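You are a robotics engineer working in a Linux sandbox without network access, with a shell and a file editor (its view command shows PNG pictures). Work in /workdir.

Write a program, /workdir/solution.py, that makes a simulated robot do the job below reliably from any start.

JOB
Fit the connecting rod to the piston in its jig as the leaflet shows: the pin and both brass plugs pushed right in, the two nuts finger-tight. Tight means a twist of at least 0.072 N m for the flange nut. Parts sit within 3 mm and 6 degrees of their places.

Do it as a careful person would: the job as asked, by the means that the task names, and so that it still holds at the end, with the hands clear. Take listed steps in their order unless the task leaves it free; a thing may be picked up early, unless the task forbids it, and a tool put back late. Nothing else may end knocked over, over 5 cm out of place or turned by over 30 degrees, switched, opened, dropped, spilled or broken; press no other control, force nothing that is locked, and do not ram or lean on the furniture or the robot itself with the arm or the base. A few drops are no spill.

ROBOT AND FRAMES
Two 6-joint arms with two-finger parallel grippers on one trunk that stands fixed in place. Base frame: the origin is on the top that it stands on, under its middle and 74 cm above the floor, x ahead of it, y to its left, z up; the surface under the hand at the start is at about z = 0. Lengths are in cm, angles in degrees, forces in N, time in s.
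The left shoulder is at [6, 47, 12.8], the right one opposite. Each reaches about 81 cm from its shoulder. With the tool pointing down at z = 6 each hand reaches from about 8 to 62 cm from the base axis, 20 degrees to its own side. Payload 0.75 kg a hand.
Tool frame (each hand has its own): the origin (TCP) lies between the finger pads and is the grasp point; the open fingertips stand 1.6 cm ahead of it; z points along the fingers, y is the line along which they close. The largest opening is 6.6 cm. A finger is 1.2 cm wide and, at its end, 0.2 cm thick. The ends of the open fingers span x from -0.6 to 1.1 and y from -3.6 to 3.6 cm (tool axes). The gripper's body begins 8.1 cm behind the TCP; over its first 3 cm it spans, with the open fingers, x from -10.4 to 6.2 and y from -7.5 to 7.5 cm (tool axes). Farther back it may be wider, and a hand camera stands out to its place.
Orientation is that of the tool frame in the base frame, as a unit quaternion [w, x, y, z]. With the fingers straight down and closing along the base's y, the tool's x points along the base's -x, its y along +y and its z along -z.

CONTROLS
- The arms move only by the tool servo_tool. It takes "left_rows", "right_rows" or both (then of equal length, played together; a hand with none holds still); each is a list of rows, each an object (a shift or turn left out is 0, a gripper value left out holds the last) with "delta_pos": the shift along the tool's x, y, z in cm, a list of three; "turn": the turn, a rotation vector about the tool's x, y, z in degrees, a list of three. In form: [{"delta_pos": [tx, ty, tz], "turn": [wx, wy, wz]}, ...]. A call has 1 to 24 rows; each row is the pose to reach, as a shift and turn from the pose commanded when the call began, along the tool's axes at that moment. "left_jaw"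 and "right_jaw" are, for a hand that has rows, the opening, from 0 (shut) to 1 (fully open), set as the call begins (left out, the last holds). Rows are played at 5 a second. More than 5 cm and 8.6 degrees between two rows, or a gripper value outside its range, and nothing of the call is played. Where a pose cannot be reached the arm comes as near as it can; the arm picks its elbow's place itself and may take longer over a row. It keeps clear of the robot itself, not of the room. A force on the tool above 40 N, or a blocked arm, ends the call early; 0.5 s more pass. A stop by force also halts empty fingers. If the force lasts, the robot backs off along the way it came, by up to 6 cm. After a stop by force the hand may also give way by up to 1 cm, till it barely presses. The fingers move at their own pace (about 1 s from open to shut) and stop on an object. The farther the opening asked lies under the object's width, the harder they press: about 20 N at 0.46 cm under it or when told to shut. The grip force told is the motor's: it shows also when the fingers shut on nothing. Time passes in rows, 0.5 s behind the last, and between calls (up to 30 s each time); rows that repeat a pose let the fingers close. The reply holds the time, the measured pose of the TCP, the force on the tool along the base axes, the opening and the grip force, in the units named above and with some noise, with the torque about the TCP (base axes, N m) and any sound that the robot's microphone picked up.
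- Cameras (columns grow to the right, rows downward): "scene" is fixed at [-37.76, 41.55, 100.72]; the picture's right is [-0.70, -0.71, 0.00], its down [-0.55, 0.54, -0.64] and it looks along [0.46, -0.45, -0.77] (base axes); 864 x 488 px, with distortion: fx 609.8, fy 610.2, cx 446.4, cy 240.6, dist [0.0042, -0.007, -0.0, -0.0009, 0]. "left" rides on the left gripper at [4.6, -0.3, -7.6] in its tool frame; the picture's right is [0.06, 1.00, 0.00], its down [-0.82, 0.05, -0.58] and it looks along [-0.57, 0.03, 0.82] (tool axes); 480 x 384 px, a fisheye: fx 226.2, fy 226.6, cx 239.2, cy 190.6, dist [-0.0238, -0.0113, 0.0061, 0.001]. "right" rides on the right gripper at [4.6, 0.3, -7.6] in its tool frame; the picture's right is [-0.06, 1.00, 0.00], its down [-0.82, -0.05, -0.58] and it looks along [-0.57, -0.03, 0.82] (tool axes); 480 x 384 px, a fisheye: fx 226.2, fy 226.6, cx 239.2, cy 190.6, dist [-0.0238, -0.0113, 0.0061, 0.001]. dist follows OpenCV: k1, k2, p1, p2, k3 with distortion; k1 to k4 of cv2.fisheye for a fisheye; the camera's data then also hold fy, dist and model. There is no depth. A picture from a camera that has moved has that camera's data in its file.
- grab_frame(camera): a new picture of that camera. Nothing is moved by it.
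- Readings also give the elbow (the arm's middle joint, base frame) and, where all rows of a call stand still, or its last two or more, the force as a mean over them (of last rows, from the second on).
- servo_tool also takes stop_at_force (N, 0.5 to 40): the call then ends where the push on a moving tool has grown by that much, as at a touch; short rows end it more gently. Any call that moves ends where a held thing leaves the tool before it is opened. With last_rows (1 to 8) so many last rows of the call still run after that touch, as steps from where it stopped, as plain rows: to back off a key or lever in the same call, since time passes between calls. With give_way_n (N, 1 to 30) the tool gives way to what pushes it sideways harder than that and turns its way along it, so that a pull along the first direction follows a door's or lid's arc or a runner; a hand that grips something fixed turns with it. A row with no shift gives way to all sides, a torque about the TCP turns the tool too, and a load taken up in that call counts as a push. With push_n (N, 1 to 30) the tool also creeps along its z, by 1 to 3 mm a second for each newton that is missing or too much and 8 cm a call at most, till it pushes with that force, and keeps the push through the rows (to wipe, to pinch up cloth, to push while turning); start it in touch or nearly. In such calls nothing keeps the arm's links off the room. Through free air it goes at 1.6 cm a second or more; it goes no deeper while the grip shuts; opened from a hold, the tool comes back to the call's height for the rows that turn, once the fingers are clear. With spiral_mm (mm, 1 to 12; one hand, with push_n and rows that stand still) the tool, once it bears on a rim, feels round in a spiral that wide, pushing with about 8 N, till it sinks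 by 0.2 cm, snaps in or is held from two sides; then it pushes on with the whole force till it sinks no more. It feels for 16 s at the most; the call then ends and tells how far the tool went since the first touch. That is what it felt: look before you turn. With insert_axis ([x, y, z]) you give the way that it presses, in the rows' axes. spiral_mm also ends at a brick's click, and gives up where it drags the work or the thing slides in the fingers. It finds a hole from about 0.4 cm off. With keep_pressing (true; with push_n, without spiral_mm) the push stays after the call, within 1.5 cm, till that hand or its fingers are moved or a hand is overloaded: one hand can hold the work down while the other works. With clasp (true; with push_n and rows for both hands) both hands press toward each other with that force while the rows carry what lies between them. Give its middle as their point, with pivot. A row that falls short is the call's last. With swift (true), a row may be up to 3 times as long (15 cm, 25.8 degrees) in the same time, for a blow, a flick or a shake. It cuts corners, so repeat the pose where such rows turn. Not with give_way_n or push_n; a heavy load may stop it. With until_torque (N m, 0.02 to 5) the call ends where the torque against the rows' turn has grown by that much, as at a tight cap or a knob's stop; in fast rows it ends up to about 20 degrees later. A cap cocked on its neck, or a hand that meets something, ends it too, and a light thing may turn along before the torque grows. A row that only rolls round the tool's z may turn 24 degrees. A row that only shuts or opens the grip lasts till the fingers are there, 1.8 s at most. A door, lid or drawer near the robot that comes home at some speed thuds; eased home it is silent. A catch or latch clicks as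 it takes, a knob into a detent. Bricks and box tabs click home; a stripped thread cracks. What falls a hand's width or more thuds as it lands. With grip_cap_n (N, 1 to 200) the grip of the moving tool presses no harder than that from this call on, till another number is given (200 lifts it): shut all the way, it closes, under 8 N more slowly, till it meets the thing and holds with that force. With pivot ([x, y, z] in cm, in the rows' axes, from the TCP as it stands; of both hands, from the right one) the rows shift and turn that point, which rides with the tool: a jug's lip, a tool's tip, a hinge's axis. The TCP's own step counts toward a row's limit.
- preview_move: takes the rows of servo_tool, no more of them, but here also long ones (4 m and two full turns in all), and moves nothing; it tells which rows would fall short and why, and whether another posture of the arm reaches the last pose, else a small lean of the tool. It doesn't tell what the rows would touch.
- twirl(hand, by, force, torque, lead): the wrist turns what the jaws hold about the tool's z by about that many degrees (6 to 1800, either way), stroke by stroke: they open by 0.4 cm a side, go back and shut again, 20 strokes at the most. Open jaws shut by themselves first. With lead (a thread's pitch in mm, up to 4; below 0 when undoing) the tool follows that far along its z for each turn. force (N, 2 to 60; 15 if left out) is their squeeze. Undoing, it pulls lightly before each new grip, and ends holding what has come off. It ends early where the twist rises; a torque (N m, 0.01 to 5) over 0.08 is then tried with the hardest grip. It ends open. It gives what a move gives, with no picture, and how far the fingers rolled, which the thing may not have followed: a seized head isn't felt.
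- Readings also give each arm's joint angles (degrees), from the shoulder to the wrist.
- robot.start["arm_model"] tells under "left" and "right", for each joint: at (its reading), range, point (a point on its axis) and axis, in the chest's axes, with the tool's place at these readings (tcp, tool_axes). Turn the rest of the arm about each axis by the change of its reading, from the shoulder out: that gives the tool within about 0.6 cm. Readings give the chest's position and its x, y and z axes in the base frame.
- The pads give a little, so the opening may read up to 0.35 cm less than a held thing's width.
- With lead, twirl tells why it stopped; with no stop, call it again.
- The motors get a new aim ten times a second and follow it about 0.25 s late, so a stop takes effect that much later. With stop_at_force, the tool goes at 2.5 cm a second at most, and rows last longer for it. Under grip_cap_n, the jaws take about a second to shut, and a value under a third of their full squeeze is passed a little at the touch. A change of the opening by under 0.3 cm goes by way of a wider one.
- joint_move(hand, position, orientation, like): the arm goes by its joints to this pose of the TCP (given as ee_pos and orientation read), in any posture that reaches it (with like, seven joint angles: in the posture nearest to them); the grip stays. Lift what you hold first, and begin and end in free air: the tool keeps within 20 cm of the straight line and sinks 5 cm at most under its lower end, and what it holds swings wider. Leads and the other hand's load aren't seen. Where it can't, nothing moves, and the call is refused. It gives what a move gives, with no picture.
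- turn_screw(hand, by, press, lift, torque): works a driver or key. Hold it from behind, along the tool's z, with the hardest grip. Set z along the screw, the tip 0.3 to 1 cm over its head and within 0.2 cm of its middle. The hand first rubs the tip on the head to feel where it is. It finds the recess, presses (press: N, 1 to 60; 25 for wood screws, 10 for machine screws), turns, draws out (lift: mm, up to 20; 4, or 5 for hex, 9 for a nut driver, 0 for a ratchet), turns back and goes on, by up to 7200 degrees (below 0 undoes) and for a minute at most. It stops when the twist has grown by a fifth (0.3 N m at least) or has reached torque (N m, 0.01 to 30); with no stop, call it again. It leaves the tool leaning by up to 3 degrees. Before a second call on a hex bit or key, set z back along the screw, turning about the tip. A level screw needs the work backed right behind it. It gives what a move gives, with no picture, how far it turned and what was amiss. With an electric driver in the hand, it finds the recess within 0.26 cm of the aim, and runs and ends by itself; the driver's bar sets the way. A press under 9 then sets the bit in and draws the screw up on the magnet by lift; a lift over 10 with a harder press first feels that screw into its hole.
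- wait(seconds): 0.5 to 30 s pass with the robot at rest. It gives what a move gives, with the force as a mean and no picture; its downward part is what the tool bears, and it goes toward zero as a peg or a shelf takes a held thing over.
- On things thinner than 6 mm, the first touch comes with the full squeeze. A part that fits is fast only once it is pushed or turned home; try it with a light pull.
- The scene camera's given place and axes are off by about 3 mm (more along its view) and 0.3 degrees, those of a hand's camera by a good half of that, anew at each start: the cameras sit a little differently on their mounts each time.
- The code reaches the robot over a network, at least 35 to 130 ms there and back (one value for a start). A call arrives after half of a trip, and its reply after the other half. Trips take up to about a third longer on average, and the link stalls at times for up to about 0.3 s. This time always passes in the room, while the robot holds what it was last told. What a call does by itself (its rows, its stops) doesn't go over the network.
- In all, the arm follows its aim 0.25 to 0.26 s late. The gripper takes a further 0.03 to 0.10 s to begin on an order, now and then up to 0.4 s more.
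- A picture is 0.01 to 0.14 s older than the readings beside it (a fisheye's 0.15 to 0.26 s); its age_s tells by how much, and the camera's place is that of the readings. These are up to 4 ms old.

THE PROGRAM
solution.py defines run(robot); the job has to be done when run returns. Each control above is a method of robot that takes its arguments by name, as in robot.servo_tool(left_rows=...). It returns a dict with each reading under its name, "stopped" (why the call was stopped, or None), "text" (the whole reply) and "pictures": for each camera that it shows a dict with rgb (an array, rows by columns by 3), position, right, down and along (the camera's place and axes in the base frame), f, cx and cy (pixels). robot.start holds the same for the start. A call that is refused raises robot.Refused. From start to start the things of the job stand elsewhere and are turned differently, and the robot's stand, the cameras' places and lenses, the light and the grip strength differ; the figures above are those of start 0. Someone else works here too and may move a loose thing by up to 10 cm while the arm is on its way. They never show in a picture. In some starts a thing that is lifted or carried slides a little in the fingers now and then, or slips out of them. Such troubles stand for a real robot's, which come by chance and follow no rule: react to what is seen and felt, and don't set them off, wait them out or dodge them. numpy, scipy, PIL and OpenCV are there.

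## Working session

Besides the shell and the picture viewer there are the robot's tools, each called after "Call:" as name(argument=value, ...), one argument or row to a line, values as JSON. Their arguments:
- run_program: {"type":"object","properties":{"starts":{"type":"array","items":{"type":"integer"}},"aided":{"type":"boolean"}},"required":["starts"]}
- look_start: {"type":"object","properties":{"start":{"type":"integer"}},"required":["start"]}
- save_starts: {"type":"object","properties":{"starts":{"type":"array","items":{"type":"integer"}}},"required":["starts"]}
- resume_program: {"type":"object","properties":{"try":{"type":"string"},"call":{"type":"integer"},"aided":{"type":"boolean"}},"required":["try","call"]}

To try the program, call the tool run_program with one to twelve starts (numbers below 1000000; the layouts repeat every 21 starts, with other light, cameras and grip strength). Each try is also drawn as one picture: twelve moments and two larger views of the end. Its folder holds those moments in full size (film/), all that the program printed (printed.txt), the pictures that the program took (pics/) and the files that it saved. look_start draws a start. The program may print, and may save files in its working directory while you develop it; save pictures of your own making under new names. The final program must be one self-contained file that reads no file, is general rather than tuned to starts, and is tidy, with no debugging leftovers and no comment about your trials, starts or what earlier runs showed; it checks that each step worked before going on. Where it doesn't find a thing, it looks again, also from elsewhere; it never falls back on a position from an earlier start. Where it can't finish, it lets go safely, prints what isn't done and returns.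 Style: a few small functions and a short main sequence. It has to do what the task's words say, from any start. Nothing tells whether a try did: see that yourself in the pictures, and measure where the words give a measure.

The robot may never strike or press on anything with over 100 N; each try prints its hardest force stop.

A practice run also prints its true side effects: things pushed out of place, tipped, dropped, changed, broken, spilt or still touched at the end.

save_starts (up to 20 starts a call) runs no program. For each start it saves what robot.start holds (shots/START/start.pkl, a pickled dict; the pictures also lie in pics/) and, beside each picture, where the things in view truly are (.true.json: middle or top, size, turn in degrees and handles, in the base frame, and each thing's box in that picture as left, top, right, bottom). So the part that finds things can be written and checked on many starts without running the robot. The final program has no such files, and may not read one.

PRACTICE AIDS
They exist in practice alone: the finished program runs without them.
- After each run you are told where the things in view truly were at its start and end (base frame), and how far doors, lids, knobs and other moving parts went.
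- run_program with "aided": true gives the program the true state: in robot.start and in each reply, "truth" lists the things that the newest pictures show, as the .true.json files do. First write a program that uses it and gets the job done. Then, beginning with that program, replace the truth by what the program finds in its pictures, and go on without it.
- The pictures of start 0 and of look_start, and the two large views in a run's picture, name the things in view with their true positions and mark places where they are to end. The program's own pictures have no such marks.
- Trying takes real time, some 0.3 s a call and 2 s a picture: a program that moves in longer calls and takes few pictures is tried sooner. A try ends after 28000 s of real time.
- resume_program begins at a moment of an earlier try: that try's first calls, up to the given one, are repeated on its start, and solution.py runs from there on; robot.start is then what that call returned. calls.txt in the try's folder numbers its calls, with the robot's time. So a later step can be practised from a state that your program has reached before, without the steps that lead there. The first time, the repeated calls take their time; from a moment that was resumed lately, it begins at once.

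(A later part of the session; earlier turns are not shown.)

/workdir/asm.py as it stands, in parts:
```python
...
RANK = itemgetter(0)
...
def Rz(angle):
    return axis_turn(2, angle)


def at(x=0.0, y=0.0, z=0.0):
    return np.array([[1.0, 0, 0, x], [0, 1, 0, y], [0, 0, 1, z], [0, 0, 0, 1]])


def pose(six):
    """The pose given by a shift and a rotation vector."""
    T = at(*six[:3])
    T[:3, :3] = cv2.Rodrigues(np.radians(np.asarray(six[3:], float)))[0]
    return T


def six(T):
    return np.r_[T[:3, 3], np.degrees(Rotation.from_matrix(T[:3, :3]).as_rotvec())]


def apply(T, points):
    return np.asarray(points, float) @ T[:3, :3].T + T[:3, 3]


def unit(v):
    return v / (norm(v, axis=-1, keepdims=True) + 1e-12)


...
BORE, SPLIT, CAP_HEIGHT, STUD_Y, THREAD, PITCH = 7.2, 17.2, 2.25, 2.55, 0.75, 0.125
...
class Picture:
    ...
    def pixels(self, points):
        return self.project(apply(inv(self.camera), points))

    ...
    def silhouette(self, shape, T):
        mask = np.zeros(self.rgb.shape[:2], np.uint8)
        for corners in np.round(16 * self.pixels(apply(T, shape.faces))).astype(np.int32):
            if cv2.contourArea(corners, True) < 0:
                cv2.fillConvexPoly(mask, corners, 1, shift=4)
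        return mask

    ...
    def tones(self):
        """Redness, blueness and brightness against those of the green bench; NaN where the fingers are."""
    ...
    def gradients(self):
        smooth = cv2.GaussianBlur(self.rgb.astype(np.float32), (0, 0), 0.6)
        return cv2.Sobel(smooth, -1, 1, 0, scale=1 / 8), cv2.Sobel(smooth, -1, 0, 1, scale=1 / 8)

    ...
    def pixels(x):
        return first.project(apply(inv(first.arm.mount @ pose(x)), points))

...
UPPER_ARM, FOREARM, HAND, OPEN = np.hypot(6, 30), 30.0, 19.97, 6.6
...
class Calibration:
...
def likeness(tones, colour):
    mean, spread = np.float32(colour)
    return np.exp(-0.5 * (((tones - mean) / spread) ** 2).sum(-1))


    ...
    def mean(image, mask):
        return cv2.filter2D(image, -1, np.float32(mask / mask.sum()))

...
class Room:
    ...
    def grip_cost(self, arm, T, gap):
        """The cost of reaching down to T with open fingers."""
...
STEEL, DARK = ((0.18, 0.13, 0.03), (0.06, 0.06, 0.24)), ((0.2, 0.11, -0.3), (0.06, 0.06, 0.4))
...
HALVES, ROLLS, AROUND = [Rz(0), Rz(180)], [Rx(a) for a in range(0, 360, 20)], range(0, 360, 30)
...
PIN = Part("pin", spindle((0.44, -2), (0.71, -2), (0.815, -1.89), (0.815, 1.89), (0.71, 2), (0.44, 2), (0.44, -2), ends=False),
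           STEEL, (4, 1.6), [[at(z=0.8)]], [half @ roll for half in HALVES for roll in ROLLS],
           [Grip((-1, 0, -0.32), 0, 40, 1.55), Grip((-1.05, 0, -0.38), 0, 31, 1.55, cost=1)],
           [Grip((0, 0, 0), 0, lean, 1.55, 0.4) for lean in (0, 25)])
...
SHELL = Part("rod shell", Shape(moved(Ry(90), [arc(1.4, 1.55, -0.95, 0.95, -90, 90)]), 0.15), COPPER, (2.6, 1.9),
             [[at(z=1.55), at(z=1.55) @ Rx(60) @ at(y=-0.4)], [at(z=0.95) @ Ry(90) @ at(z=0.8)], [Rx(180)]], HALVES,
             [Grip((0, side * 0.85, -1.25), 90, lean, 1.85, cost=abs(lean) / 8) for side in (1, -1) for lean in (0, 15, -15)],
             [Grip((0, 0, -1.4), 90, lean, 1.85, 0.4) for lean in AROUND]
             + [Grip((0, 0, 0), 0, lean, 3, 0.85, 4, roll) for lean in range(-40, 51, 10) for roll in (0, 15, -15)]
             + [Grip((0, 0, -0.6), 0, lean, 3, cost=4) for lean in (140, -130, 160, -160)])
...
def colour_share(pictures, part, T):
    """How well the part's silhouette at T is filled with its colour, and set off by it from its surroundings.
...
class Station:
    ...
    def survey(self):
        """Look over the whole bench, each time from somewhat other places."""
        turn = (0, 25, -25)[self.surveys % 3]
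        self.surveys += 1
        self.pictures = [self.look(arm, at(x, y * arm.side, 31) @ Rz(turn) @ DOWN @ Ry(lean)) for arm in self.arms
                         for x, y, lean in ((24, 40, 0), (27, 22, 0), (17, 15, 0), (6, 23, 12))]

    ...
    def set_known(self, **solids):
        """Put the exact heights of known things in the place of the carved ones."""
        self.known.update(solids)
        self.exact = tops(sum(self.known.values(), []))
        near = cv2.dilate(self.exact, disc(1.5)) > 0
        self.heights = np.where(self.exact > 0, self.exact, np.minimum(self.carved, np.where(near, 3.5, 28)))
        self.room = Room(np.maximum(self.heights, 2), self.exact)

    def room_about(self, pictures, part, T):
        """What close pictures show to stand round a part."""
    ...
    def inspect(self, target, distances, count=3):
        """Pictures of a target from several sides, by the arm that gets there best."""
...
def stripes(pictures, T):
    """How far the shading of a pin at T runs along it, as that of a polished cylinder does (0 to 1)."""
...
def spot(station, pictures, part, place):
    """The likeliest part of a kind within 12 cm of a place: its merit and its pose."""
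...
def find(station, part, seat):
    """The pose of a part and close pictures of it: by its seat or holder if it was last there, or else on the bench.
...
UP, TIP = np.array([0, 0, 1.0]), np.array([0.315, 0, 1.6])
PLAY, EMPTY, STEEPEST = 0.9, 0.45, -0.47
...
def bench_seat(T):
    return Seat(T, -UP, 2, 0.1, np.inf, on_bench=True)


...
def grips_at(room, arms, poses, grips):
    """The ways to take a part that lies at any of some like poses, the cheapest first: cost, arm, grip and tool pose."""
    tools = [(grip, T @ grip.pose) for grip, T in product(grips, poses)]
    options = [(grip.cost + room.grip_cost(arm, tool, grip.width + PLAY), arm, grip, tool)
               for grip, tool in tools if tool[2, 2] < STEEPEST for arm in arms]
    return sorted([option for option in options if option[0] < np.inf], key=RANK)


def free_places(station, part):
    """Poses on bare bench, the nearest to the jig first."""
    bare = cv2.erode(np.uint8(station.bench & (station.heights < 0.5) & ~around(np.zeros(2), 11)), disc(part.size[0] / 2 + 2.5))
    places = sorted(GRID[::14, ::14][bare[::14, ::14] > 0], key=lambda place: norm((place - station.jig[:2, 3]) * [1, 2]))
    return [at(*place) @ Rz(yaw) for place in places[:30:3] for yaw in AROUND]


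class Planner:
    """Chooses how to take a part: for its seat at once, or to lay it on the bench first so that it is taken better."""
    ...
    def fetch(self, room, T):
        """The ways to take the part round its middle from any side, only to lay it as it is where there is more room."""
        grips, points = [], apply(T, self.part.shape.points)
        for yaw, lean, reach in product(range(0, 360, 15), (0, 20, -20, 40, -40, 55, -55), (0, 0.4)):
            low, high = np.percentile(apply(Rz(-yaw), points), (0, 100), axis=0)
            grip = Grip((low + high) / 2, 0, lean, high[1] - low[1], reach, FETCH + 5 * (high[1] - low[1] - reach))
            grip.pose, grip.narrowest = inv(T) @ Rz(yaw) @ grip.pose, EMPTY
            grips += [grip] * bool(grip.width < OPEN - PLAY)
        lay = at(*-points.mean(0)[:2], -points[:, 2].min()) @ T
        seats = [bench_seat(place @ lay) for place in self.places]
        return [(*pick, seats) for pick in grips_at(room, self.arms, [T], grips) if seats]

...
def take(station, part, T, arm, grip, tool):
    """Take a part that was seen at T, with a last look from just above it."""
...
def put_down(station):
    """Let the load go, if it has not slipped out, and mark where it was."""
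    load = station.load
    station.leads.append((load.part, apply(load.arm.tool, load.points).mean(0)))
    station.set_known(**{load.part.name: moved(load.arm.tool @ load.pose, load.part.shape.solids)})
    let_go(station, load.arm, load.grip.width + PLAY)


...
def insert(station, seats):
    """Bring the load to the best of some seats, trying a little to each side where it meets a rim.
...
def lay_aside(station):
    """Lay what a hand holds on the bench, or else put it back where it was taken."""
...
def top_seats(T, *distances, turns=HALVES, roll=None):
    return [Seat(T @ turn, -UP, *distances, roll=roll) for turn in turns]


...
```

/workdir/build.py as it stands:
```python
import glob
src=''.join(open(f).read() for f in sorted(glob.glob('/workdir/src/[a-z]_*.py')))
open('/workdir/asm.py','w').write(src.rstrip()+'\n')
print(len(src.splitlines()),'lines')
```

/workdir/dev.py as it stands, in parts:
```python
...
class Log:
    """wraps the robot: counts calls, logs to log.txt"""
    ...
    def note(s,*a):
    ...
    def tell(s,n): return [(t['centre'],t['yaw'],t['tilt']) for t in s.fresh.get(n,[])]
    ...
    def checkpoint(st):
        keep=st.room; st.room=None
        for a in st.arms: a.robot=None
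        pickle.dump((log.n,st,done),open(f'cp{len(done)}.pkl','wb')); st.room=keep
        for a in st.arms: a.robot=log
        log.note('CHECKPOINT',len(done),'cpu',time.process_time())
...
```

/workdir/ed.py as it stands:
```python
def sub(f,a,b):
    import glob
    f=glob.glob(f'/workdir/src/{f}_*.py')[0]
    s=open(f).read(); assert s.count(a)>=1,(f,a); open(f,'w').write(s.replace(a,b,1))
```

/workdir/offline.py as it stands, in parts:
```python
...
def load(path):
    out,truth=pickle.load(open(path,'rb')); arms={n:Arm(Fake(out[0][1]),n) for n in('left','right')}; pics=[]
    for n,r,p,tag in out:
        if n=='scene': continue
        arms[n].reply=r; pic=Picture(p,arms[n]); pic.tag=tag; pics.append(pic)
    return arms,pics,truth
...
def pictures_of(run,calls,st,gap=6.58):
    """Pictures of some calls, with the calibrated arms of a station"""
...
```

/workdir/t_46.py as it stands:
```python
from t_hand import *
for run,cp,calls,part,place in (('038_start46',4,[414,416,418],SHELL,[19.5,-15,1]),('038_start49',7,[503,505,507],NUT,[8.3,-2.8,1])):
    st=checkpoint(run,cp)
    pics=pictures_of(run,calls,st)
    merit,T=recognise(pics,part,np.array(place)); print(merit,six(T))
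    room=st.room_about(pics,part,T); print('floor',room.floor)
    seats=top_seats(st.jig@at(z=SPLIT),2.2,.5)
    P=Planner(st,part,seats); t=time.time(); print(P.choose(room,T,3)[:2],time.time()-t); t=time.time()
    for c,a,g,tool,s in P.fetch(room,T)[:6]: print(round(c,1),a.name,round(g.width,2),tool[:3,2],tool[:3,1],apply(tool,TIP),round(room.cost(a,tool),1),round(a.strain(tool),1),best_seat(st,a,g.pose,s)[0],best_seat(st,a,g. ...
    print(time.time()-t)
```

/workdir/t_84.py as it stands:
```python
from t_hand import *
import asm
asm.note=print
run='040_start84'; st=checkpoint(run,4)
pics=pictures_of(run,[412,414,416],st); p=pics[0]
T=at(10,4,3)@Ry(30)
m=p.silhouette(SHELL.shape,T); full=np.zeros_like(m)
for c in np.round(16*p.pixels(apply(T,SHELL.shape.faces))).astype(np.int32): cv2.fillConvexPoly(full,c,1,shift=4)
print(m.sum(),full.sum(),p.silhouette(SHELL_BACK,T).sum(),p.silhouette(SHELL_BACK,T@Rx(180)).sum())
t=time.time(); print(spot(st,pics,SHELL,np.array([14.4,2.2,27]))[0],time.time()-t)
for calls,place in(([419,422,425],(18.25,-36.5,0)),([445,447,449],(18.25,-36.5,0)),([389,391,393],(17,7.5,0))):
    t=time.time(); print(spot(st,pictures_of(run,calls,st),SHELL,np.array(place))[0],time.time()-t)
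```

Call:
resume_program(
  try="040_start84",
  call=35,
  aided=true,
)

```text
start 84: the program ran to its end; ended at 489 s after 141 calls; force stops 0; side effects: none; picture: runs/042_start84/film.png
truly, at the start (base frame, cm): connecting rod middle [30.3, 6.0, 9.0], turned -74.0 degrees; gudgeon pin middle [2.8, 20.1, 0.8], turned -11.0 degrees; pin plug middle [9.9, 5.4, 0.7], turned 93.0 degrees; pin plug middle [11.6, 32.6, 0.7], turned 94.0 degrees; rod shell middle [17.4, 7.5, 0.8], turned 124.0 degrees; setting mandrel middle [17.0, -35.0, 1.7], turned -5.0 degrees; rod cap middle [13.5, -19.4, 1.1], turned -42.0 degrees; flange nut middle [2.8, -18.1, 0.5], turned 156.0 degrees; flange nut middle [20.1, -43.5, 0.5], turned -81.0 degrees; leaflet middle [41.9, -36.0, 13.3], turned -82.0 degrees; mandrel holder middle [22.1, -32.6, 1.1], turned -72.0 degrees; blue bench bin middle [59.0, 42.0, 3.8], turned -87.0 degrees; nut holder middle [9.0, -34.0, 0.9], turned -90.0 degrees; piston middle [16.0, -5.0, 7.1], turned -90.0 degrees; pin holder middle [15.6, 21.7, 1.1], turned -73.0 degrees
truly, at the end (base frame, cm): connecting rod middle [30.3, 6.0, 9.0], turned -74.0 degrees; gudgeon pin middle [2.8, 20.1, 0.8], turned -11.0 degrees; pin plug middle [9.9, 5.4, 0.7], turned 93.0 degrees; pin plug middle [11.6, 32.6, 0.7], turned 94.0 degrees; rod shell middle [-0.8, -18.4, 0.9], turned 163.0 degrees; setting mandrel middle [17.0, -35.0, 1.7], turned -5.0 degrees; rod cap middle [13.5, -19.4, 1.1], turned -42.0 degrees; flange nut middle [2.8, -18.1, 0.5], turned 156.0 degrees; flange nut middle [20.1, -43.5, 0.5], turned -81.0 degrees; piston middle [16.0, -5.0, 7.1], turned -90.0 degrees; nut holder middle [9.0, -34.0, 0.9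], turned -90.0 degrees; mandrel holder middle [22.1, -32.6, 1.1], turned -72.0 degrees; pin holder middle [15.6, 21.7, 1.1], turned -73.0 degrees; leaflet middle [41.9, -36.0, 13.3], turned -82.0 degrees; blue bench bin middle [59.0, 42.0, 3.8], turned -87.0 degrees
```

```bash
cd /workdir; grep -vE "advance|settle|route|views" runs/042_start84/log.txt | cut -c1-220; grep grab runs/042_start84/calls.txt | awk '{printf $1" "}'; ls runs/042_start84/pics | wc -l
```

```text
[35 0s] look for rod shell [17.   7.5  0. ]
[41 74s] spot rod shell 0.59 0.42 0 [ 17.02   7.58   1.7   -0.01   0.04 -55.6 ]
[41 74s] flip inf
[44 90s] last look rod shell 0.4 [ 0.2  -0.19 -0.04] [-0.45  0.28  0.01] TRUE [([17.4, 7.5, 0.8], 124.0, 0)]
[53 103s] gripped rod shell 0.0 [ 0.18  0.01 -0.05  0.21  0.13 -0.04]
[55 106s] TROUBLE the rod shell was not gripped well
[55 106s] look for rod shell [17.02  7.58  1.7 ]
[61 123s] spot rod shell 0.63 0.44 0 [ 17.15   7.44   1.62  -0.02   0.02 125.09]
[61 123s] flip inf
[66 142s] last look rod shell 0.35 [-0.14  0.19 -0.  ] [-0.02  0.03  0.24] TRUE [([17.3, 7.6, 0.8], 125.0, 0)]
[77 160s] gripped rod shell 1.82 [ 0.05  0.07 -0.19  0.1   0.13 -0.11]
[79 162s] in hand rod shell 1.82 1.15 0.25 [-0.07 -0.01  0.82] TRUE [([17.4, 7.2, 4.8], 120.0, 2)]
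[80 167s] !! servo_tool ['stopped in row 18 (right hand): the held thing left the tool; the commanded pose is now the measured one']
[80 167s] TROUBLE the right arm was stopped: stopped in row 18 (right hand): the held thing left the tool; the commanded pose is now the measured one
[82 171s] look for rod shell [ -2.21 -16.35   5.92]
[89 195s] spot rod shell 0.47 0.22 0 [ -0.94 -18.61   0.94  38.29  84.21 -38.21]
[89 195s] spot rod shell 0.36 0.01 0 [-1.63 -4.26  2.52 60.01 -2.46 -4.3 ]
[89 195s] spot rod shell 0.45 0.22 0 [ -0.94 -18.61   0.94  38.43  84.15 -38.34]
[89 195s] spot rod shell 0.26 0.01 0 [ 0.69 -4.16  2.44 59.46  9.22 15.98]
[89 195s] spot rod shell 0.27 0.0 0 [  -0.78  -24.2     0.17   28.51 -177.73    0.  ]
[89 195s] spot rod shell 0.14 0.01 0 [ 0.7  -4.23  2.5  59.44  9.15 15.86]
[89 195s] spot rod shell 0.24 0.03 0 [  2.65 -18.72   0.96  78.33 -17.64  39.3 ]
[89 195s] spot rod shell 0.13 0.01 0 [ -2.2   -3.81   2.29  71.93 -31.04 -18.73]
[89 195s] spot rod shell 1 0.15 0 [ -0.91 -18.62   0.94  55.18  79.48 -53.69]
[89 195s] look for rod shell [ 18.25 -36.5    0.  ]
[98 231s] spot rod shell 0.14 0.09 0 [  17.08  -34.61    1.7  -105.02   36.6   105.11]
[98 231s] spot rod shell 0.47 0.04 0 [ 19.52 -43.66   1.96  73.79 -37.04 -48.23]
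[98 231s] spot rod shell 0.31 0.03 0 [ 10.32 -37.29   2.56  46.73  46.82  81.36]
[98 231s] spot rod shell 0.14 0.09 0 [ 17.25 -34.61   1.33  59.99  -0.19  -0.03]
[98 231s] spot rod shell 0.4 0.09 0 [ 17.3  -35.06   1.78  60.02  -3.13  -5.82]
[98 231s] spot rod shell 0.28 0.02 0 [  8.23 -37.29   1.8   -0.01  -0.04  90.23]
[98 231s] spot rod shell 0.39 0.08 0 [ 17.29 -35.1    1.76  60.01  -3.98  -7.31]
[98 231s] spot rod shell 0.25 0.03 0 [ 10.07 -32.66  -0.14 179.99  -1.19  -0.39]
[98 231s] spot rod shell 0.39 0.03 0 [   9.82  -36.68    0.11   -6.99 -156.53  -60.84]
[98 231s] spot rod shell 0.24 0.08 0 [ 18.96 -34.49   1.98  41.89  53.96  93.4 ]
[98 231s] spot rod shell 1 0.09 0 [  18.89  -35.61    1.97 -159.83   22.38   13.53]
[98 231s] look for rod shell [ 2.5 20.   0. ]
[105 267s] spot rod shell 0.29 0.03 0 [  15.44   16.25    2.02   10.23  -83.94 -145.56]
[105 267s] spot rod shell 0.4 0.01 0 [   3.25   20.5     1.4   -28.79   -9.54 -102.65]
[105 267s] spot rod shell 0.25 0.01 0 [  2.59  20.74   0.61  -4.46 104.98 120.6 ]
[105 267s] spot rod shell 0.31 0.02 0 [  14.5    19.12    1.38    2.88   38.84 -157.54]
[105 267s] spot rod shell 0.25 0.01 0 [ 3.25 20.5   1.41 -8.57 27.02 73.84]
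[105 267s] spot rod shell 0.28 0.01 0 [   2.24   20.1     1.1  -115.57  137.82    0.21]
[105 267s] spot rod shell 0.24 0.03 0 [12.55 26.    1.29 59.56  8.57 14.85]
[105 267s] spot rod shell 0.25 0.03 0 [12.56 26.    1.27 59.54  8.7  15.06]
[105 267s] spot rod shell 1 0.01 0 [ 3.23 20.51  1.4  -9.47 27.05 74.08]
[105 267s] look for rod shell [ 53.75 -10.25   0.  ]
[107 289s] look for rod shell [ 11.75 -21.25   0.  ]
[114 312s] spot rod shell 0.41 0.03 0 [ 20.52 -10.3    1.71   7.5  -23.89  67.93]
[114 312s] spot rod shell 0.28 0.03 0 [ 13.11 -19.81   2.89  20.44  -4.02 -41.36]
[114 312s] spot rod shell 0.37 0.03 0 [  20.86  -10.27    0.99   37.04 -176.1     0.01]
[114 312s] spot rod shell 0.23 0.03 0 [  11.49  -21.44    0.79  -69.04 -162.91   11.23]
[114 312s] spot rod shell 0.35 0.04 0 [ 19.32 -10.83   2.47  42.43 -60.41 -99.92]
[114 312s] spot rod shell 0.22 0.03 0 [ 22.17 -28.11   1.48  47.55   9.26  15.63]
[114 312s] spot rod shell 0.31 0.03 0 [  22.13  -28.07    1.27  -10.22   55.96 -154.49]
[114 312s] spot rod shell 0.21 0.03 0 [ 10.05 -30.56   2.78  40.46  48.22  77.13]
[114 312s] spot rod shell 1 0.03 0 [  11.49  -21.44    0.79  -69.26 -162.97   10.33]
[114 312s] look for rod shell [ 9.5  58.25  0.  ]
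[123 348s] spot rod shell 0.26 0.02 0 [ 14.23  62.41   1.64 109.66 123.65 -25.39]
[123 348s] spot rod shell 0.2 0.03 0 [ 3.53 62.59  1.12 59.82  1.01  2.03]
[123 348s] spot rod shell 0.23 0.02 0 [ -1.56  62.4    2.27  59.81  -6.91 -12.03]
[123 348s] spot rod shell 0.19 0.02 0 [ -1.56  62.39   2.26  59.79  -6.9  -12.02]
[123 348s] spot rod shell 0.23 0.01 0 [  1.98  53.55   2.61  30.3   67.58 116.92]
[123 348s] spot rod shell 0.17 0.01 0 [   2.98   55.84    0.79   -0.01    0.07 -177.75]
[123 348s] spot rod shell 0.22 0.02 0 [  3.97  64.44   2.27 -62.92  93.62  -1.07]
[123 348s] spot rod shell 0.16 0.02 0 [ 3.43 60.59  0.57 62.54 -0.53  0.89]
[123 348s] spot rod shell 1 0.01 0 [  9.73  56.16   1.6   45.33  72.4  -88.83]
[123 348s] look for rod shell [  7.75 -31.25   0.  ]
[132 390s] spot rod shell 0.16 0.13 0 [  16.91  -34.63    2.12  115.47  -60.76 -114.47]
[132 390s] spot rod shell 0.49 0.13 0 [  16.93  -34.78    2.1   101.72  -13.98 -117.14]
[132 390s] spot rod shell 0.38 0.03 0 [ 10.92 -20.97   1.99  36.86 -83.45 -99.61]
[132 390s] spot rod shell 0.13 0.14 0 [ 17.46 -35.01   1.71 130.66 -20.53 -87.79]
[132 390s] spot rod shell 0.49 0.09 0 [ 16.86 -35.68   1.99 -89.33  53.81  89.34]
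[132 390s] spot rod shell 0.3 0.04 0 [  7.94 -36.71   1.33 -36.24  28.1   83.89]
[132 390s] spot rod shell 0.13 0.14 0 [ 16.56 -35.41   0.79 -49.42  59.19   1.16]
[132 390s] spot rod shell 0.45 0.13 0 [  16.93  -34.77    2.11  101.41  -13.48 -117.13]
[132 390s] spot rod shell 0.29 0.06 0 [  17.99  -32.24    1.79 -108.43   32.28  108.55]
[132 390s] spot rod shell 0.13 0.12 0 [ 16.21 -34.82   1.79 -12.72  12.43  -9.95]
[132 390s] spot rod shell 0.43 0.12 0 [ 16.22 -34.82   1.79  18.43  17.38 167.9 ]
[132 390s] spot rod shell 0.29 0.03 0 [  9.68 -36.83   0.27 -86.21  56.45  86.24]
[132 390s] spot rod shell 1 0.03 0 [  8.28 -31.05   1.53  49.06  42.65  73.62]
[132 390s] look for rod shell [ 53.75 -34.25   0.  ]
[132 390s] flip inf
[134 417s] last look rod shell 0.25 [ 0.02 -0.02  0.  ] [0.24 0.07 0.29] TRUE [([-1.3, -18.0, 0.9], -48.0, 90)]
[143 430s] gripped rod shell 0.26 [ 0.1  -0.06 -0.05  0.19 -0.09 -0.52]
[145 433s] TROUBLE the rod shell was not gripped well
[145 433s] at [ -0.94 -18.61   0.94  38.43  84.15 -38.34]
[151 446s] A [([-0.8, -18.4, 0.9], 163.0, 90)]
[158 465s] B
[176 489s] END
2 4 6 8 11 13 15 17 20 22 24 26 29 31 33 35 37 39 41 44 57 59 61 66 79 85 87 89 92 95 98 101 103 105 110 112 114 118 120 123 127 130 132 134 147 149 151 154 156 158 161 163 165 167 170 172 174 176 86
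```

```bash
cd /workdir; python - <<'EOF'
from ed import sub
sub('j','''            grips += [grip] * bool(grip.width < OPEN - PLAY)
''','''            x, y, z = apply(inv(grip.pose) @ at(), self.part.shape.points).T - TIP[:, None]
            met = y[(z < -0.1) & (abs(x) < 0.45 - z / 4)]
            grips += [grip] * bool(len(met) and grip.width - 0.25 < np.ptp(met) and grip.width < OPEN - PLAY)
'''.replace(' @ at()',''))
EOF
python build.py; python t_46.py 2>&1 | cut -c1-200
cat > solution.py <<'EOF'
import sys; sys.path.insert(0,'/workdir')
from dev import *
def run(robot):
    log=Log(robot,35); n,st,done=pickle.load(open('/workdir/runs/040_start84/cp0.pkl','rb')); st.set_known(); log.station=st
    for a in st.arms: a.robot=log
    asm.SURE=.2
    try:
        seats=top_seats(st.jig@at(z=SPLIT),2.2,.5)
        for k in range(6):
          try:
            T,pictures=find(st,SHELL,seats[0]); room=st.room_about(pictures,SHELL,T); best=(np.inf,)
            places=[at(x,y)@Rz(a) for x,y in((42,2),(40,18),(30,22)) for a in AROUND]
            lay=SHELL.lays[1 if T[2,2]>.5 else 2][0]
            for cost,arm,grip,tool in grips_at(room,st.arms,T@SHELL.turns,SHELL.spare+SHELL.grips)[:60]:
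                ss=[bench_seat(p@at(z=.2)@lay@t) for p in places for t in SHELL.turns if (lay@t@grip.pose)[2,2]<STEEPEST]
                if ss:
                    c,s=min([(st.room.grip_cost(arm,at(z=.1)@s.pose@grip.pose,grip.width+PLAY),s) for s in ss],key=RANK)
                    best=min(best,(cost+c,arm,grip,tool,[s]),key=RANK)
            log.note('flip',best[0])
            if best[0]<100:
                take(st,SHELL,T,*best[1:4]); seat,T=insert(st,best[4]); put_down(st)
                if T[2,2]<-.5: break
            else:
                c,arm,grip,tool,goals=Planner(st,SHELL,seats).fetch(room,T)[0]; log.note('fetch',c,grip.width)
                take(st,SHELL,T,arm,grip,tool); insert(st,[bench_seat(p@inv(goals[0].pose)[:3,:3].shape and p@inv(free_places(st,SHELL)[0])@goals[0].pose) for p in []] or goals[-48:]); put_down(st)
          except Trouble as t:
            log.note('TROUBLE',t)
            if st.load: lay_aside(st)
        log.note('at',six(T))
        st.inspect(T[:3,3],(17,22,28)); log.note('A',log.tell('rod shell'))
        st.inspect(T[:3,3]+[-5,4,0],(17,22,28)); log.note('B'); st.survey(); log.note('END')
    except BaseException: log.note('CRASH',traceback.format_exc()); raise
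EOF
```

```text
1682 lines
0.30515236933599893 [ 20.04 -14.88   1.92  -5.23  30.35 -11.12]
floor 0.11233286613797389
(np.float64(128.6016826662462), <asm.Arm object at 0x7f667293b770>) 1.5678246021270752
76.2 right 3.41 [ 0.34 -0.   -0.94] [-0. -1.  0.] [ 19.89 -14.89   0.98] 0.0 0.0 0.0 [32.37  6.25  1.81]
78.4 right 3.41 [ 0.34 -0.   -0.94] [-0. -1.  0.] [ 19.75 -14.89   1.35] 0.0 0.0 0.0 [32.37  6.25  1.81]
82.1 right 3.1 [ 0.33 -0.09 -0.94] [-0.26 -0.97  0.  ] [ 19.87 -14.85   0.98] 5.5 0.0 0.0 [28.69  6.4   1.81]
84.4 right 3.1 [ 0.33 -0.09 -0.94] [-0.26 -0.97  0.  ] [ 19.74 -14.81   1.35] 5.5 0.0 0.0 [28.69  6.4   1.81]
84.6 right 3.38 [ 0.56 -0.32 -0.77] [ 0.5   0.87 -0.  ] [ 20.11 -14.97   1.05] 5.5 0.0 0.0 [28.69  6.4   1.81]
84.7 right 3.38 [ 0.3  -0.17 -0.94] [-0.5  -0.87  0.  ] [ 20.   -14.91   0.98] 5.5 0.0 0.0 [32.19  6.4   1.81]
1.1743030548095703
0.42800759338362987 [   8.4    -2.75    0.97 -162.56  -77.23    0.02]
floor -0.03878336355799039
(np.float64(79.73146173561975), <asm.Arm object at 0x7f66729f69e0>) 21.035447120666504
78.3 right 1.67 [-0.21  0.79 -0.57] [-0.97 -0.26  0.  ] [ 8.4  -2.75  0.47] 4.6 0.0 32.0725307431821 [32.   -4.5   1.01]
86.2 right 1.67 [ 0.09  0.33 -0.94] [ 0.97 -0.26  0.  ] [ 8.4  -2.75  0.47] 7.4 0.2 0.0 [32.   -4.5   1.01]
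88.4 left 1.67 [ 0.09  0.33 -0.94] [ 0.97 -0.26  0.  ] [ 8.4  -2.75  0.47] 7.1 0.0 0.0 [28.5  -1.    1.01]
95.9 right 1.67 [ 0.21  0.79 -0.57] [-0.97  0.26  0.  ] [ 8.4  -2.75  0.47] 20.6 1.4 32.07253143859517 [32.   -4.5   1.01]
100.8 right 1.67 [-0.41  0.71 -0.57] [-0.87 -0.5  -0.  ] [ 8.4  -2.75  0.47] 30.4 0.0 32.071883743188025 [35.5   2.5   1.01]
102.0 right 1.67 [-0.17  0.62 -0.77] [-0.97 -0.26  0.  ] [ 8.4  -2.75  0.47] 31.1 0.6 0.0 [42.5   6.    1.01]
1.3168613910675049
```

Call:
resume_program(
  try="040_start84",
  call=35,
  aided=true,
)

```text
start 84: the program ran to its end; ended at 543 s after 242 calls; force stops 0; side effects: none; picture: runs/043_start84/film.png
truly, at the start (base frame, cm): connecting rod middle [30.3, 6.0, 9.0], turned -74.0 degrees; gudgeon pin middle [2.8, 20.1, 0.8], turned -11.0 degrees; pin plug middle [9.9, 5.4, 0.7], turned 93.0 degrees; pin plug middle [11.6, 32.6, 0.7], turned 94.0 degrees; rod shell middle [17.4, 7.5, 0.8], turned 124.0 degrees; setting mandrel middle [17.0, -35.0, 1.7], turned -5.0 degrees; rod cap middle [13.5, -19.4, 1.1], turned -42.0 degrees; flange nut middle [2.8, -18.1, 0.5], turned 156.0 degrees; flange nut middle [20.1, -43.5, 0.5], turned -81.0 degrees; leaflet middle [41.9, -36.0, 13.3], turned -82.0 degrees; mandrel holder middle [22.1, -32.6, 1.1], turned -72.0 degrees; blue bench bin middle [59.0, 42.0, 3.8], turned -87.0 degrees; nut holder middle [9.0, -34.0, 0.9], turned -90.0 degrees; piston middle [16.0, -5.0, 7.1], turned -90.0 degrees; pin holder middle [15.6, 21.7, 1.1], turned -73.0 degrees
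truly, at the end (base frame, cm): connecting rod middle [30.3, 6.0, 9.0], turned -74.0 degrees; gudgeon pin middle [2.8, 20.1, 0.8], turned -11.0 degrees; pin plug middle [9.9, 5.4, 0.7], turned 93.0 degrees; pin plug middle [11.6, 32.6, 0.7], turned 94.0 degrees; rod shell middle [47.3, 3.1, 0.9], turned -157.0 degrees; setting mandrel middle [17.0, -35.0, 1.7], turned -5.0 degrees; rod cap middle [13.5, -19.4, 1.1], turned -42.0 degrees; flange nut middle [2.8, -18.1, 0.5], turned 156.0 degrees; flange nut middle [20.1, -43.5, 0.5], turned -81.0 degrees; piston middle [16.0, -5.0, 7.1], turned -90.0 degrees; nut holder middle [9.0, -34.0, 0.9], turned -90.0 degrees; mandrel holder middle [22.1, -32.6, 1.1], turned -72.0 degrees; pin holder middle [15.6, 21.7, 1.1], turned -73.0 degrees; leaflet middle [41.9, -36.0, 13.3], turned -82.0 degrees; blue bench bin middle [59.0, 42.0, 3.8], turned -87.0 degrees
```

```bash
cd /workdir; grep -vE "advance|settle|route|views" runs/043_start84/log.txt | cut -c1-220; grep grab runs/043_start84/calls.txt | awk '{printf $1" "}'; ls runs/043_start84/pics | tr '\n' ' '
```

```text
[35 0s] look for rod shell [17.   7.5  0. ]
[41 74s] spot rod shell 0.61 0.42 0 [ 17.04   7.57   1.71   0.     0.09 -56.13]
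[41 74s] flip 75.09
[45 96s] last look rod shell 0.48 [ 0.22 -0.24 -0.02] [-0.09 -0.12  0.57] TRUE [([17.4, 7.5, 0.8], 124.0, 0)]
[53 108s] gripped rod shell 2.89 [ 0.15  0.16  0.04 -0.24  0.23  0.  ]
[55 109s] in hand rod shell 2.89 1.15 0.68 [-0.1   0.17 -0.08] TRUE [([17.5, 7.9, 5.2], 124.0, 4)]
[56 116s] !! servo_tool ['heard: thud', 'stopped in row 15 (left hand): the held thing left the tool; the commanded pose is now the measured one']
[56 116s] TROUBLE the left arm was stopped: stopped in row 15 (left hand): the held thing left the tool; the commanded pose is now the measured one
[58 120s] look for rod shell [23.88  0.56 17.16]
[65 150s] spot rod shell 0.63 0.47 0 [19.04  3.74  1.52  0.    0.07 40.94]
[65 150s] flip 225.27
[65 150s] fetch 66.04 2.11
[68 161s] last look rod shell 0.51 [ 0.2  -0.16  0.  ] [0.14 0.2  0.12] TRUE [([19.2, 3.8, 0.8], 41.0, 0)]
[78 177s] gripped rod shell 1.47 [-0.   -0.02 -0.08 -0.19 -0.09  0.03]
[80 178s] in hand rod shell 1.46 1.15 0.38 [-0.06 -0.05 -1.44] TRUE [([19.3, 4.0, 5.5], 42.0, 3)]
[83 186s] in hand rod shell 1.41 1.15 0.45 [ 0.07 -0.04  0.28] TRUE [([46.3, 2.4, 4.2], -19.0, 3)]
[91 198s] inserted rod shell 0.05 (0, 0) [ 0.03 -0.4  -0.45] [0.   0.09 0.15] TRUE [([46.1, 2.7, 0.8], -19.0, 3)]
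[93 201s] look for rod shell [45.98  2.63  0.83]
[99 217s] spot rod shell 0.6 0.45 0 [ 45.84   2.73   1.72  -0.12   0.18 -19.05]
[99 217s] flip 281.0
[99 217s] fetch 58.56 2.11
[101 222s] last look rod shell 0.43 [ 0.07 -0.07 -0.05] [ 0.19 -0.14  0.04] TRUE [([46.1, 2.7, 0.8], -19.0, 0)]
[111 240s] gripped rod shell 1.77 [ 0.01 -0.02 -0.06 -0.18  0.04  0.22]
[113 242s] in hand rod shell 1.77 1.15 0.49 [-0.08 -0.02  0.68] TRUE [([45.8, 2.8, 4.6], -14.0, 2)]
[116 245s] in hand rod shell 1.77 1.15 0.51 [0.01 0.04 0.35] TRUE [([46.0, -8.2, 4.0], 15.0, 1)]
[135 267s] inserted rod shell 0.06 (0, 0) [ 0.39 -0.94 -0.66] [ 0.29 -0.33  0.16] TRUE [([46.6, -8.2, 0.8], 15.0, 2)]
[137 270s] look for rod shell [46.29 -8.27  0.84]
[142 289s] spot rod shell 0.6 0.39 0 [46.21 -8.    1.91  0.07  0.07 15.45]
[142 289s] flip 491.99
[142 289s] fetch 57.62 1.92
[146 303s] last look rod shell 0.39 [ 0.17 -0.16 -0.04] [ 0.54  0.3  -0.03] TRUE [([46.6, -8.3, 0.8], 15.0, 0)]
[154 315s] gripped rod shell 1.55 [ 0.12  0.03 -0.03  0.08 -0.33 -0.43]
[156 317s] in hand rod shell 1.55 1.15 0.63 [-0.06  0.21 -0.09] TRUE [([46.5, -8.2, 4.3], 16.0, 1)]
[159 320s] in hand rod shell 1.55 1.15 0.69 [-0.04  0.09 -0.04] TRUE [([46.1, 2.0, 4.1], 15.0, 2)]
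[178 342s] inserted rod shell 0.09 (0, 0) [ 0.21 -0.63 -0.24] [ 0.23 -0.22  0.19] TRUE [([46.5, 2.5, 0.8], 17.0, 2)]
[180 345s] look for rod shell [46.21  2.35  0.87]
[186 362s] spot rod shell 0.63 0.46 0 [  46.22    2.52    1.66   -0.11   -0.16 -159.87]
[186 362s] flip 97.41
[188 370s] last look rod shell 0.47 [-0.    0.01 -0.  ] [ 0.09 -0.18  0.22] TRUE [([46.4, 2.5, 0.8], 20.0, 0)]
[200 389s] gripped rod shell 2.98 [ 0.1  -0.05 -0.27 -0.13 -0.46  0.12]
[202 390s] in hand rod shell 2.98 1.15 0.61 [ 0.02 -0.01 -0.35] TRUE [([46.3, 2.9, 4.3], 20.0, 2)]
[205 398s] in hand rod shell 2.98 1.15 0.55 [-0.04  0.04 -0.29] TRUE [([40.0, 17.5, 4.5], 13.0, 90)]
[213 410s] inserted rod shell -0.08 (0, 0) [-0.04 -0.02 -1.1 ] [ 0.02 -0.03  0.13] TRUE [([40.1, 18.3, 1.0], 102.0, 89)]
[215 413s] look for rod shell [40.01 18.06  1.1 ]
[221 433s] spot rod shell 0.18 0.3 0 [ 39.9   19.09   1.   -69.77  69.16  69.5 ]
[221 433s] flip 219.48
[221 433s] fetch 55.84 1.57
[224 447s] last look rod shell 0.35 [ 0.07 -0.02 -0.02] [ 0.32  0.3  -0.04] TRUE [([40.1, 18.3, 0.9], 98.0, 90)]
[232 459s] gripped rod shell 0.6 [-0.09 -0.08  0.06  0.12  0.09 -0.32]
[234 461s] in hand rod shell 0.6 0.72 0.58 [-1.11 -0.27 10.9 ] TRUE [([39.6, 19.3, 5.3], 97.0, 87)]
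[237 470s] in hand rod shell 0.61 1 0.22 [ 0.97  0.79 -8.27] TRUE [([46.7, 3.0, 3.3], -81.0, 94)]
[243 480s] inserted rod shell 1.54 (0, 0) [-0.67 -0.18 -0.55] [-1.64 -0.21  0.21] TRUE [([47.0, 3.1, 1.4], -82.0, 96)]
[245 483s] at [ 39.9   19.09   1.   -69.77  69.16  69.5 ]
[252 502s] A [([47.3, 3.1, 0.9], -157.0, 90)]
[259 520s] B
[277 542s] END
2 4 6 8 11 13 15 17 20 22 24 26 29 31 33 35 37 39 41 45 55 61 63 65 68 80 83 95 97 99 101 113 116 140 142 146 156 159 182 184 186 188 202 205 217 219 221 224 234 237 248 250 252 255 257 259 262 264 266 268 271 273 275 277 046_right.json 046_right.png 049_right.json 049_right.png 051_right.json 051_right.png 054_right.json 054_right.png 060_left.json 060_left.png 072_left.json 072_left.png 080_left.json 080_left.png 083_left.json 083_left.png 085_left.json 085_left.png 089_left.json 089_left.png 103_left.json 103_left.png 106_left.json 106_left.png 121_left.json 121_left.png 123_left.json 123_left.png 125_left.json 125_left.png 127_left.json 127_left.png 141_left.json 141_left.png 144_left.json 144_left.png 171_right.json 171_right.png 173_right.json 173_right.png 178_left.json 178_left.png 188_left.json 188_left.png 192_left.json 192_left.png 217_left.json 217_left.png 219_left.json 219_left.png 221_left.json 221_left.png 223_left.json 223_left.png 238_left.json 238_left.png 242_left.json 242_left.png 255_left.json 255_left.png 257_left.json 257_left.png 259_left.json 259_left.png 262_left.json 262_left.png 273_left.json 273_left.png 276_left.json 276_left.png 288_left.json 288_left.png 290_left.json 290_left.png 293_left.json 293_left.png 296_left.json 296_left.png 298_left.json 298_left.png 300_left.json 300_left.png 303_left.json 303_left.png 305_left.json 305_left.png 308_left.json 308_left.png 310_left.json 310_left.png 313_right.json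 313_right.png 315_right.json 315_right.png 317_right.json 317_right.png 319_right.json 319_right.png 
```

```bash
cd /workdir; ls runs | tail -4; cat final.py; sed -n 72,92p src/g_parts.py; sed -n 1,50p src/i_finding.py
```

```text
040_start97
041_start84
042_start84
043_start84
"""asm.py -> tidy self-contained file"""
import re,sys
s=open('/workdir/asm.py').read()
def rep(a,b):
    global s
    assert s.count(a)==1,a
    s=s.replace(a,b)
rep('def note(*words):\n    pass\n\n\n','')
rep('''        except Trouble as trouble:
            note("TROUBLE", part.name, trouble)
''','''        except Trouble as trouble:
            print(f"Trying again because {trouble}.")
''')
s=re.sub(r'^ *note\(.*\)\n','',s,flags=re.M)
rep('start, gap, before = arm.joints[5], arm.gap, arm.reply[arm.name + "_torque"]','gap = arm.gap')
rep('    cost, arm, grip, tool, goals = min(','    _, arm, grip, tool, goals = min(')
assert 'note(' not in s
open(sys.argv[1],'w').write(s)
print(len(s.splitlines()),'lines; longest',max(map(len,s.splitlines())))

def colour_share(pictures, part, T):
    """How well the part's silhouette at T is filled with its colour, and set off by it from its surroundings.

    The shell's back is a mirror, so its colour tells nothing.
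    """
    shares = []
    for picture in pictures:
        inside, alike = picture.silhouette(part.shape, T), likeness(picture.tones(), part.colour)
        if part is SHELL:
            alike[picture.silhouette(SHELL_BACK, T) > 0] = np.nan
        rim = cv2.dilate(inside, np.ones((9, 9))) - cv2.dilate(inside, np.ones((3, 3)))
        within, beside = (alike[(mask > 0) & np.isfinite(alike)] for mask in (inside, rim))
        shares.append(within.sum() / (len(within) + 2 * beside.sum() + 1))
    return np.mean(shares)


def match(pictures, part, poses, shifts, spread, count=1, others=(), axes=at()):
    """The best fit of a part from some poses and shifts: its merit and its pose."""
    fits = [fit(pictures, part.shape, T, spread, (4, 3, 2, 2), others, axes)
            for T in search(pictures, part.shape, poses, shifts, others)[:count]]
# ---------------------------------------------------------------- finding parts

RIVALS = {PLUG: NUT, NUT: PLUG}
GUISES = {SHELL: [((2, 1), RUDDY), ((2.8, 1.9), GLEAM)]}      # the patches of a shell on its edge and of one upside down
FAINT, DOUBTFUL, SURE = 0.12, 0.17, 0.26


def clues(plan, grid, part, colour, count):
    """The patches that may be a part in any of its lays: their scores and poses."""
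    guises = [(part.size, colour), *GUISES.get(part, [])]
    return [patch for rank in zip(*[patches(plan, grid, *guise, count) for guise in guises]) for patch in rank]


def stripes(pictures, T):
    """How far the shading of a pin at T runs along it, as that of a polished cylinder does (0 to 1)."""
    sums = np.zeros(2)
    for picture in pictures:
        ends = picture.pixels(apply(T, [(-1.5, 0, 0), (1.5, 0, 0)]))
        inside = cv2.erode(picture.silhouette(PIN.shape, T), np.ones((7, 7))) > 0
        (c, s), (gx, gy) = unit(ends[1] - ends[0]), (g[inside] for g in picture.gradients())
        sums += norm(gx * s - gy * c, axis=1).sum(), (norm(gx * c + gy * s, axis=1) + 0.5).sum()
    return min(sums[0] / (4 * sums[1] + 1), 1)


def spot(station, pictures, part, place):
    """The likeliest part of a kind within 12 cm of a place: its merit and its pose."""
    i, j = cells(place)
    grid, best = GRID[max(i - 48, 0):i + 48, max(j - 48, 0):j + 48], (0, None)
    found = clues(plan_view(pictures, grid), grid, part, part.colour, 24 if part is PIN else 4)
    for score, patch in found + [(1, at(*place))]:
        if best[0] < SURE and score > 0.12:
            merit, T = recognise(pictures, part, patch[:3, 3])
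            merit *= 1.2 * np.sqrt(stripes(pictures, T)) if part is PIN else 1
            rival = recognise(pictures, RIVALS[part], patch[:3, 3])[0] if part in RIVALS else 0
            note("spot", part.name, score, merit, rival, six(T))
            if rival > max(merit, DOUBTFUL):
                station.leads.append((RIVALS[part], T[:3, 3]))
            else:
                best = max(best, (merit, T), key=RANK)
    return best


def likely_places(station, part):
    """Where the survey suggests that a part lies. The pin hardly stands out, so its holder is a clue too."""
    found = clues(station.plan, GRID, part, GLEAM if part is PIN else part.colour, 6)
    if part is PIN:
        found[1:1] = patches(station.plan[::2, ::2], GRID[::2, ::2], (17.6, 4.8), WHITE, 1)
    return [T[:3, 3] for _, T in found]
```

```bash
cd /workdir; python - <<'EOF'
from ed import sub
old='''def stripes(pictures, T):
    """How far the shading of a pin at T runs along it, as that of a polished cylinder does (0 to 1)."""
    sums = np.zeros(2)
    for picture in pictures:
        ends = picture.pixels(apply(T, [(-1.5, 0, 0), (1.5, 0, 0)]))
        inside = cv2.erode(picture.silhouette(PIN.shape, T), np.ones((7, 7))) > 0
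        (c, s), (gx, gy) = unit(ends[1] - ends[0]), (g[inside] for g in picture.gradients())
        sums += norm(gx * s - gy * c, axis=1).sum(), (norm(gx * c + gy * s, axis=1) + 0.5).sum()
    return min(sums[0] / (4 * sums[1] + 1), 1)


'''
sub('i',old,'')
new=old.replace('stripes(pictures, T)','stripes(pictures, part, T)').replace('PIN.shape','part.shape').replace('of a pin at T','of a part at T')
sub('g','def colour_share(',new+'def colour_share(')
sub('i','stripes(pictures, T)','stripes(pictures, part, T)')
sub('g','''    The shell's back is a mirror, so its colour tells nothing.
    """
    shares = []
''','''    The shell's back is a mirror: its colour tells nothing, unless it faces up and looks like the pin.
    """
    shares, upside_down = [], part is SHELL and T[2, 2] < -0.5
''')
sub('g','''likeness(picture.tones(), part.colour)
        if part is SHELL:
''','''likeness(picture.tones(), STEEL if upside_down else part.colour)
        if part is SHELL and not upside_down:
''')
sub('g','''    return np.mean(shares)
''','''    return np.mean(shares) * (1.4 * stripes(pictures, part, T) if upside_down else 1)
''')
EOF
python build.py; python t_84.py | awk '{print $4,$5,$6,$7,$8,$9,$10,$11,$12,$13,$1}' | cut -c1-110 | sort -k2 -rn | head -14
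cat > t_reg.py <<'EOF'
from t_hand import *
import re,asm,sys
from multiprocessing import Pool
def one(run):
    L=open(f'runs/{run}/log.txt').read().split('\n'); out=[]
    g=[int(l.split()[0]) for l in open(f'runs/{run}/calls.txt') if 'grab_frame' in l]
    for i,l in enumerate(L):
        if 'look for rod shell' in l:
            s=next((x for x in L[i+1:] if ' spot ' in x or 'look for' in x),'')
            if 'spot' not in s: continue
            a,b=int(l[1:].split()[0]),int(s[1:].split()[0]); place=np.array(l.split('[')[2].strip(']').split(),float)
            old=max(float(x.split()[6]) for x in L if x.startswith(f'[{b} ') and ' spot ' in x)
            st=checkpoint(run,0); m,T=spot(st,pictures_of(run,[c for c in g if a<c<=b],st),SHELL,place)
            out.append(f'{run} {place} old {old} new {m:.2f} up {T[2,2]:.2f}')
    return out
runs=[r.split('/')[1] for r in sorted(glob.glob('runs/039_*')+glob.glob('runs/040_*'))]
with Pool(4) as p:
    for o in p.imap(one,runs): print(*o,sep='\n',flush=True)
EOF
nproc; OMP_NUM_THREADS=1 timeout 400 python t_reg.py
```

```text
1682 lines
407          462
0.6728352 0.462646044306194 0 [ 17.17 7.4 1.66 -0.06 -0.06 -55.05] spot
0.4396752 0.22120085081498553 0 [ 9.35 5. 0.88 -92.06 51.43 92.01] spot
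0.5597611 0.22042854367787962 0 [ 9.35 5.01 0.89 -92.14 51.39 92.09] spot
0.37721312 0.11333049879807378 0 [ 16.36 -34.87 1.83 59.81 -4.97 -8.57] spot
0.3961731 0.10760353075731864 0 [ 16.57 -34.45 1.06 59.71 -4.51 -7.91] spot
0.12283804 0.10142234419478977 0 [ 16.38 -34.91 1.86 0.04 -0.05 -3.69] spot
0.14632791 0.10066853886776922 0 [ 16.38 -34.91 1.85 0.03 -0.05 -3.79] spot
0.30773348 0.10032728750046116 0 [ 10.17 -36.99 -0.22 1.05 -179.87 0.01] spot
1 0.08304620362872288 0 [ 16.88 -35.08 3.4 17.66 13.54 -94.95] spot
0.35291806 0.08304620362872288 0 [ 16.88 -35.08 3.4 17.66 13.54 -94.95] spot
0.25934455 0.0829730574900354 0 [ 8.21 -37.3 0.89 -126.07 -128.42 -0.06] spot
0.33279324 0.08192631521626424 0 [ 8.21 -37.3 0.89 -126.15 -128.34 -0.07] spot
0.30487412 0.08126201180210454 0 [ 9.57 -37.27 0.85 122.37 122.77 10.11] spot
2
039_start52 [20.25 -7.5   0.  ] old 0.43 new 0.46 up 1.00
039_start53 [13.75  9.    0.  ] old 0.39 new 0.41 up 1.00
039_start54 [ 25.5  -20.75   0.  ] old 0.39 new 0.39 up 0.90
039_start54 [28.6  -1.02  0.78] old 0.42 new 0.41 up 1.00
039_start57 [22.25 38.5   0.  ] old 0.42 new 0.42 up 1.00
039_start58 [10.5 -5.5  0. ] old 0.35 new 0.36 up 1.00
039_start58 [18.12  2.44  0.81] old 0.43 new 0.45 up 1.00
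039_start59 [ 28.75 -12.     0.  ] old 0.38 new 0.37 up 1.00
039_start67 [ 19.5 -12.5   0. ] old 0.34 new 0.37 up 0.90
039_start67 [25.16  5.67  2.96] old 0.16 new 0.19 up 1.00
039_start67 [  6.5  -34.25   0.  ] old 0.12 new 0.10 up -0.41
039_start67 [29.25  3.5   0.  ] old 0.19 new 0.19 up 0.92
039_start67 [  6.  -31.5   0. ] old 0.09 new 0.09 up -0.24
039_start67 [28.88  3.28  3.71] old 0.1 new 0.14 up -0.94
039_start67 [  6.  -31.5   0. ] old 0.09 new 0.09 up -1.00
039_start67 [ 33.25 -47.5    0.  ] old 0.09 new 0.10 up -0.49
039_start67 [  5.75 -33.75   0.  ] old 0.09 new 0.10 up 0.50
039_start67 [  6.5  -34.25   0.  ] old 0.11 new 0.12 up -0.22
039_start67 [ 32.75 -48.25   0.  ] old 0.14 new 0.14 up 1.00
039_start76 [  3.5  -31.75   0.  ] old 0.4 new 0.40 up 1.00
039_start76 [  3.49 -31.73   1.63] old 0.38 new 0.40 up 1.00
039_start76 [  3.88 -14.84   0.76] old 0.4 new 0.41 up 1.00
039_start77 [ 16.5  -31.25   0.  ] old 0.41 new 0.38 up 1.00
039_start88 [ 19.5 -12.5   0. ] old 0.33 new 0.36 up 0.89
040_start109 [ 19.25 -12.75   0.  ] old 0.3 new 0.32 up 0.87
040_start64 [ 0.75 18.5   0.  ] old 0.37 new 0.36 up 1.00
040_start64 [ 1.14 18.36  1.55] old 0.42 new 0.41 up 1.00
040_start64 [24.88 -1.08  0.79] old 0.4 new 0.41 up 1.00
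040_start65 [ 9. -6.  0.] old 0.34 new 0.35 up 1.00
040_start65 [24.47 -4.55  3.83] old 0.47 new 0.47 up 1.00
040_start66 [ 21.5 -11.5   0. ] old 0.42 new 0.43 up 1.00
040_start70 [26.75 10.25  0.  ] old 0.43 new 0.40 up 1.00

040_start80 [ 28.75 -12.     0.  ] old 0.37 new 0.37 up 1.00
040_start82 [  4.25 -13.75   0.  ] old 0.38 new 0.39 up 1.00
040_start84 [17.   7.5  0. ] old 0.44 new 0.46 up 1.00
040_start84 [14.43  2.2  27.12] old 0.03 new 0.22 up -0.00
040_start84 [ 18.25 -36.5    0.  ] old 0.09 new 0.08 up -0.99
040_start84 [ 18.  -36.5   0. ] old 0.13 new 0.11 up 0.50
040_start84 [ 40.75 -57.5    0.  ] old 0.14 new 0.14 up -0.35
040_start84 [ 18.25 -36.5    0.  ] old 0.09 new 0.11 up -0.34
040_start97 [  3.5  -31.75   0.  ] old 0.3 new 0.29 up 1.00
040_start97 [ -3.   -34.76   1.38] old 0.4 new 0.37 up 1.00
040_start97 [ -3.02 -34.75   1.44] old 0.4 new 0.40 up 1.00
040_start97 [  3.93 -14.83   0.81] old 0.44 new 0.41 up 1.00
```

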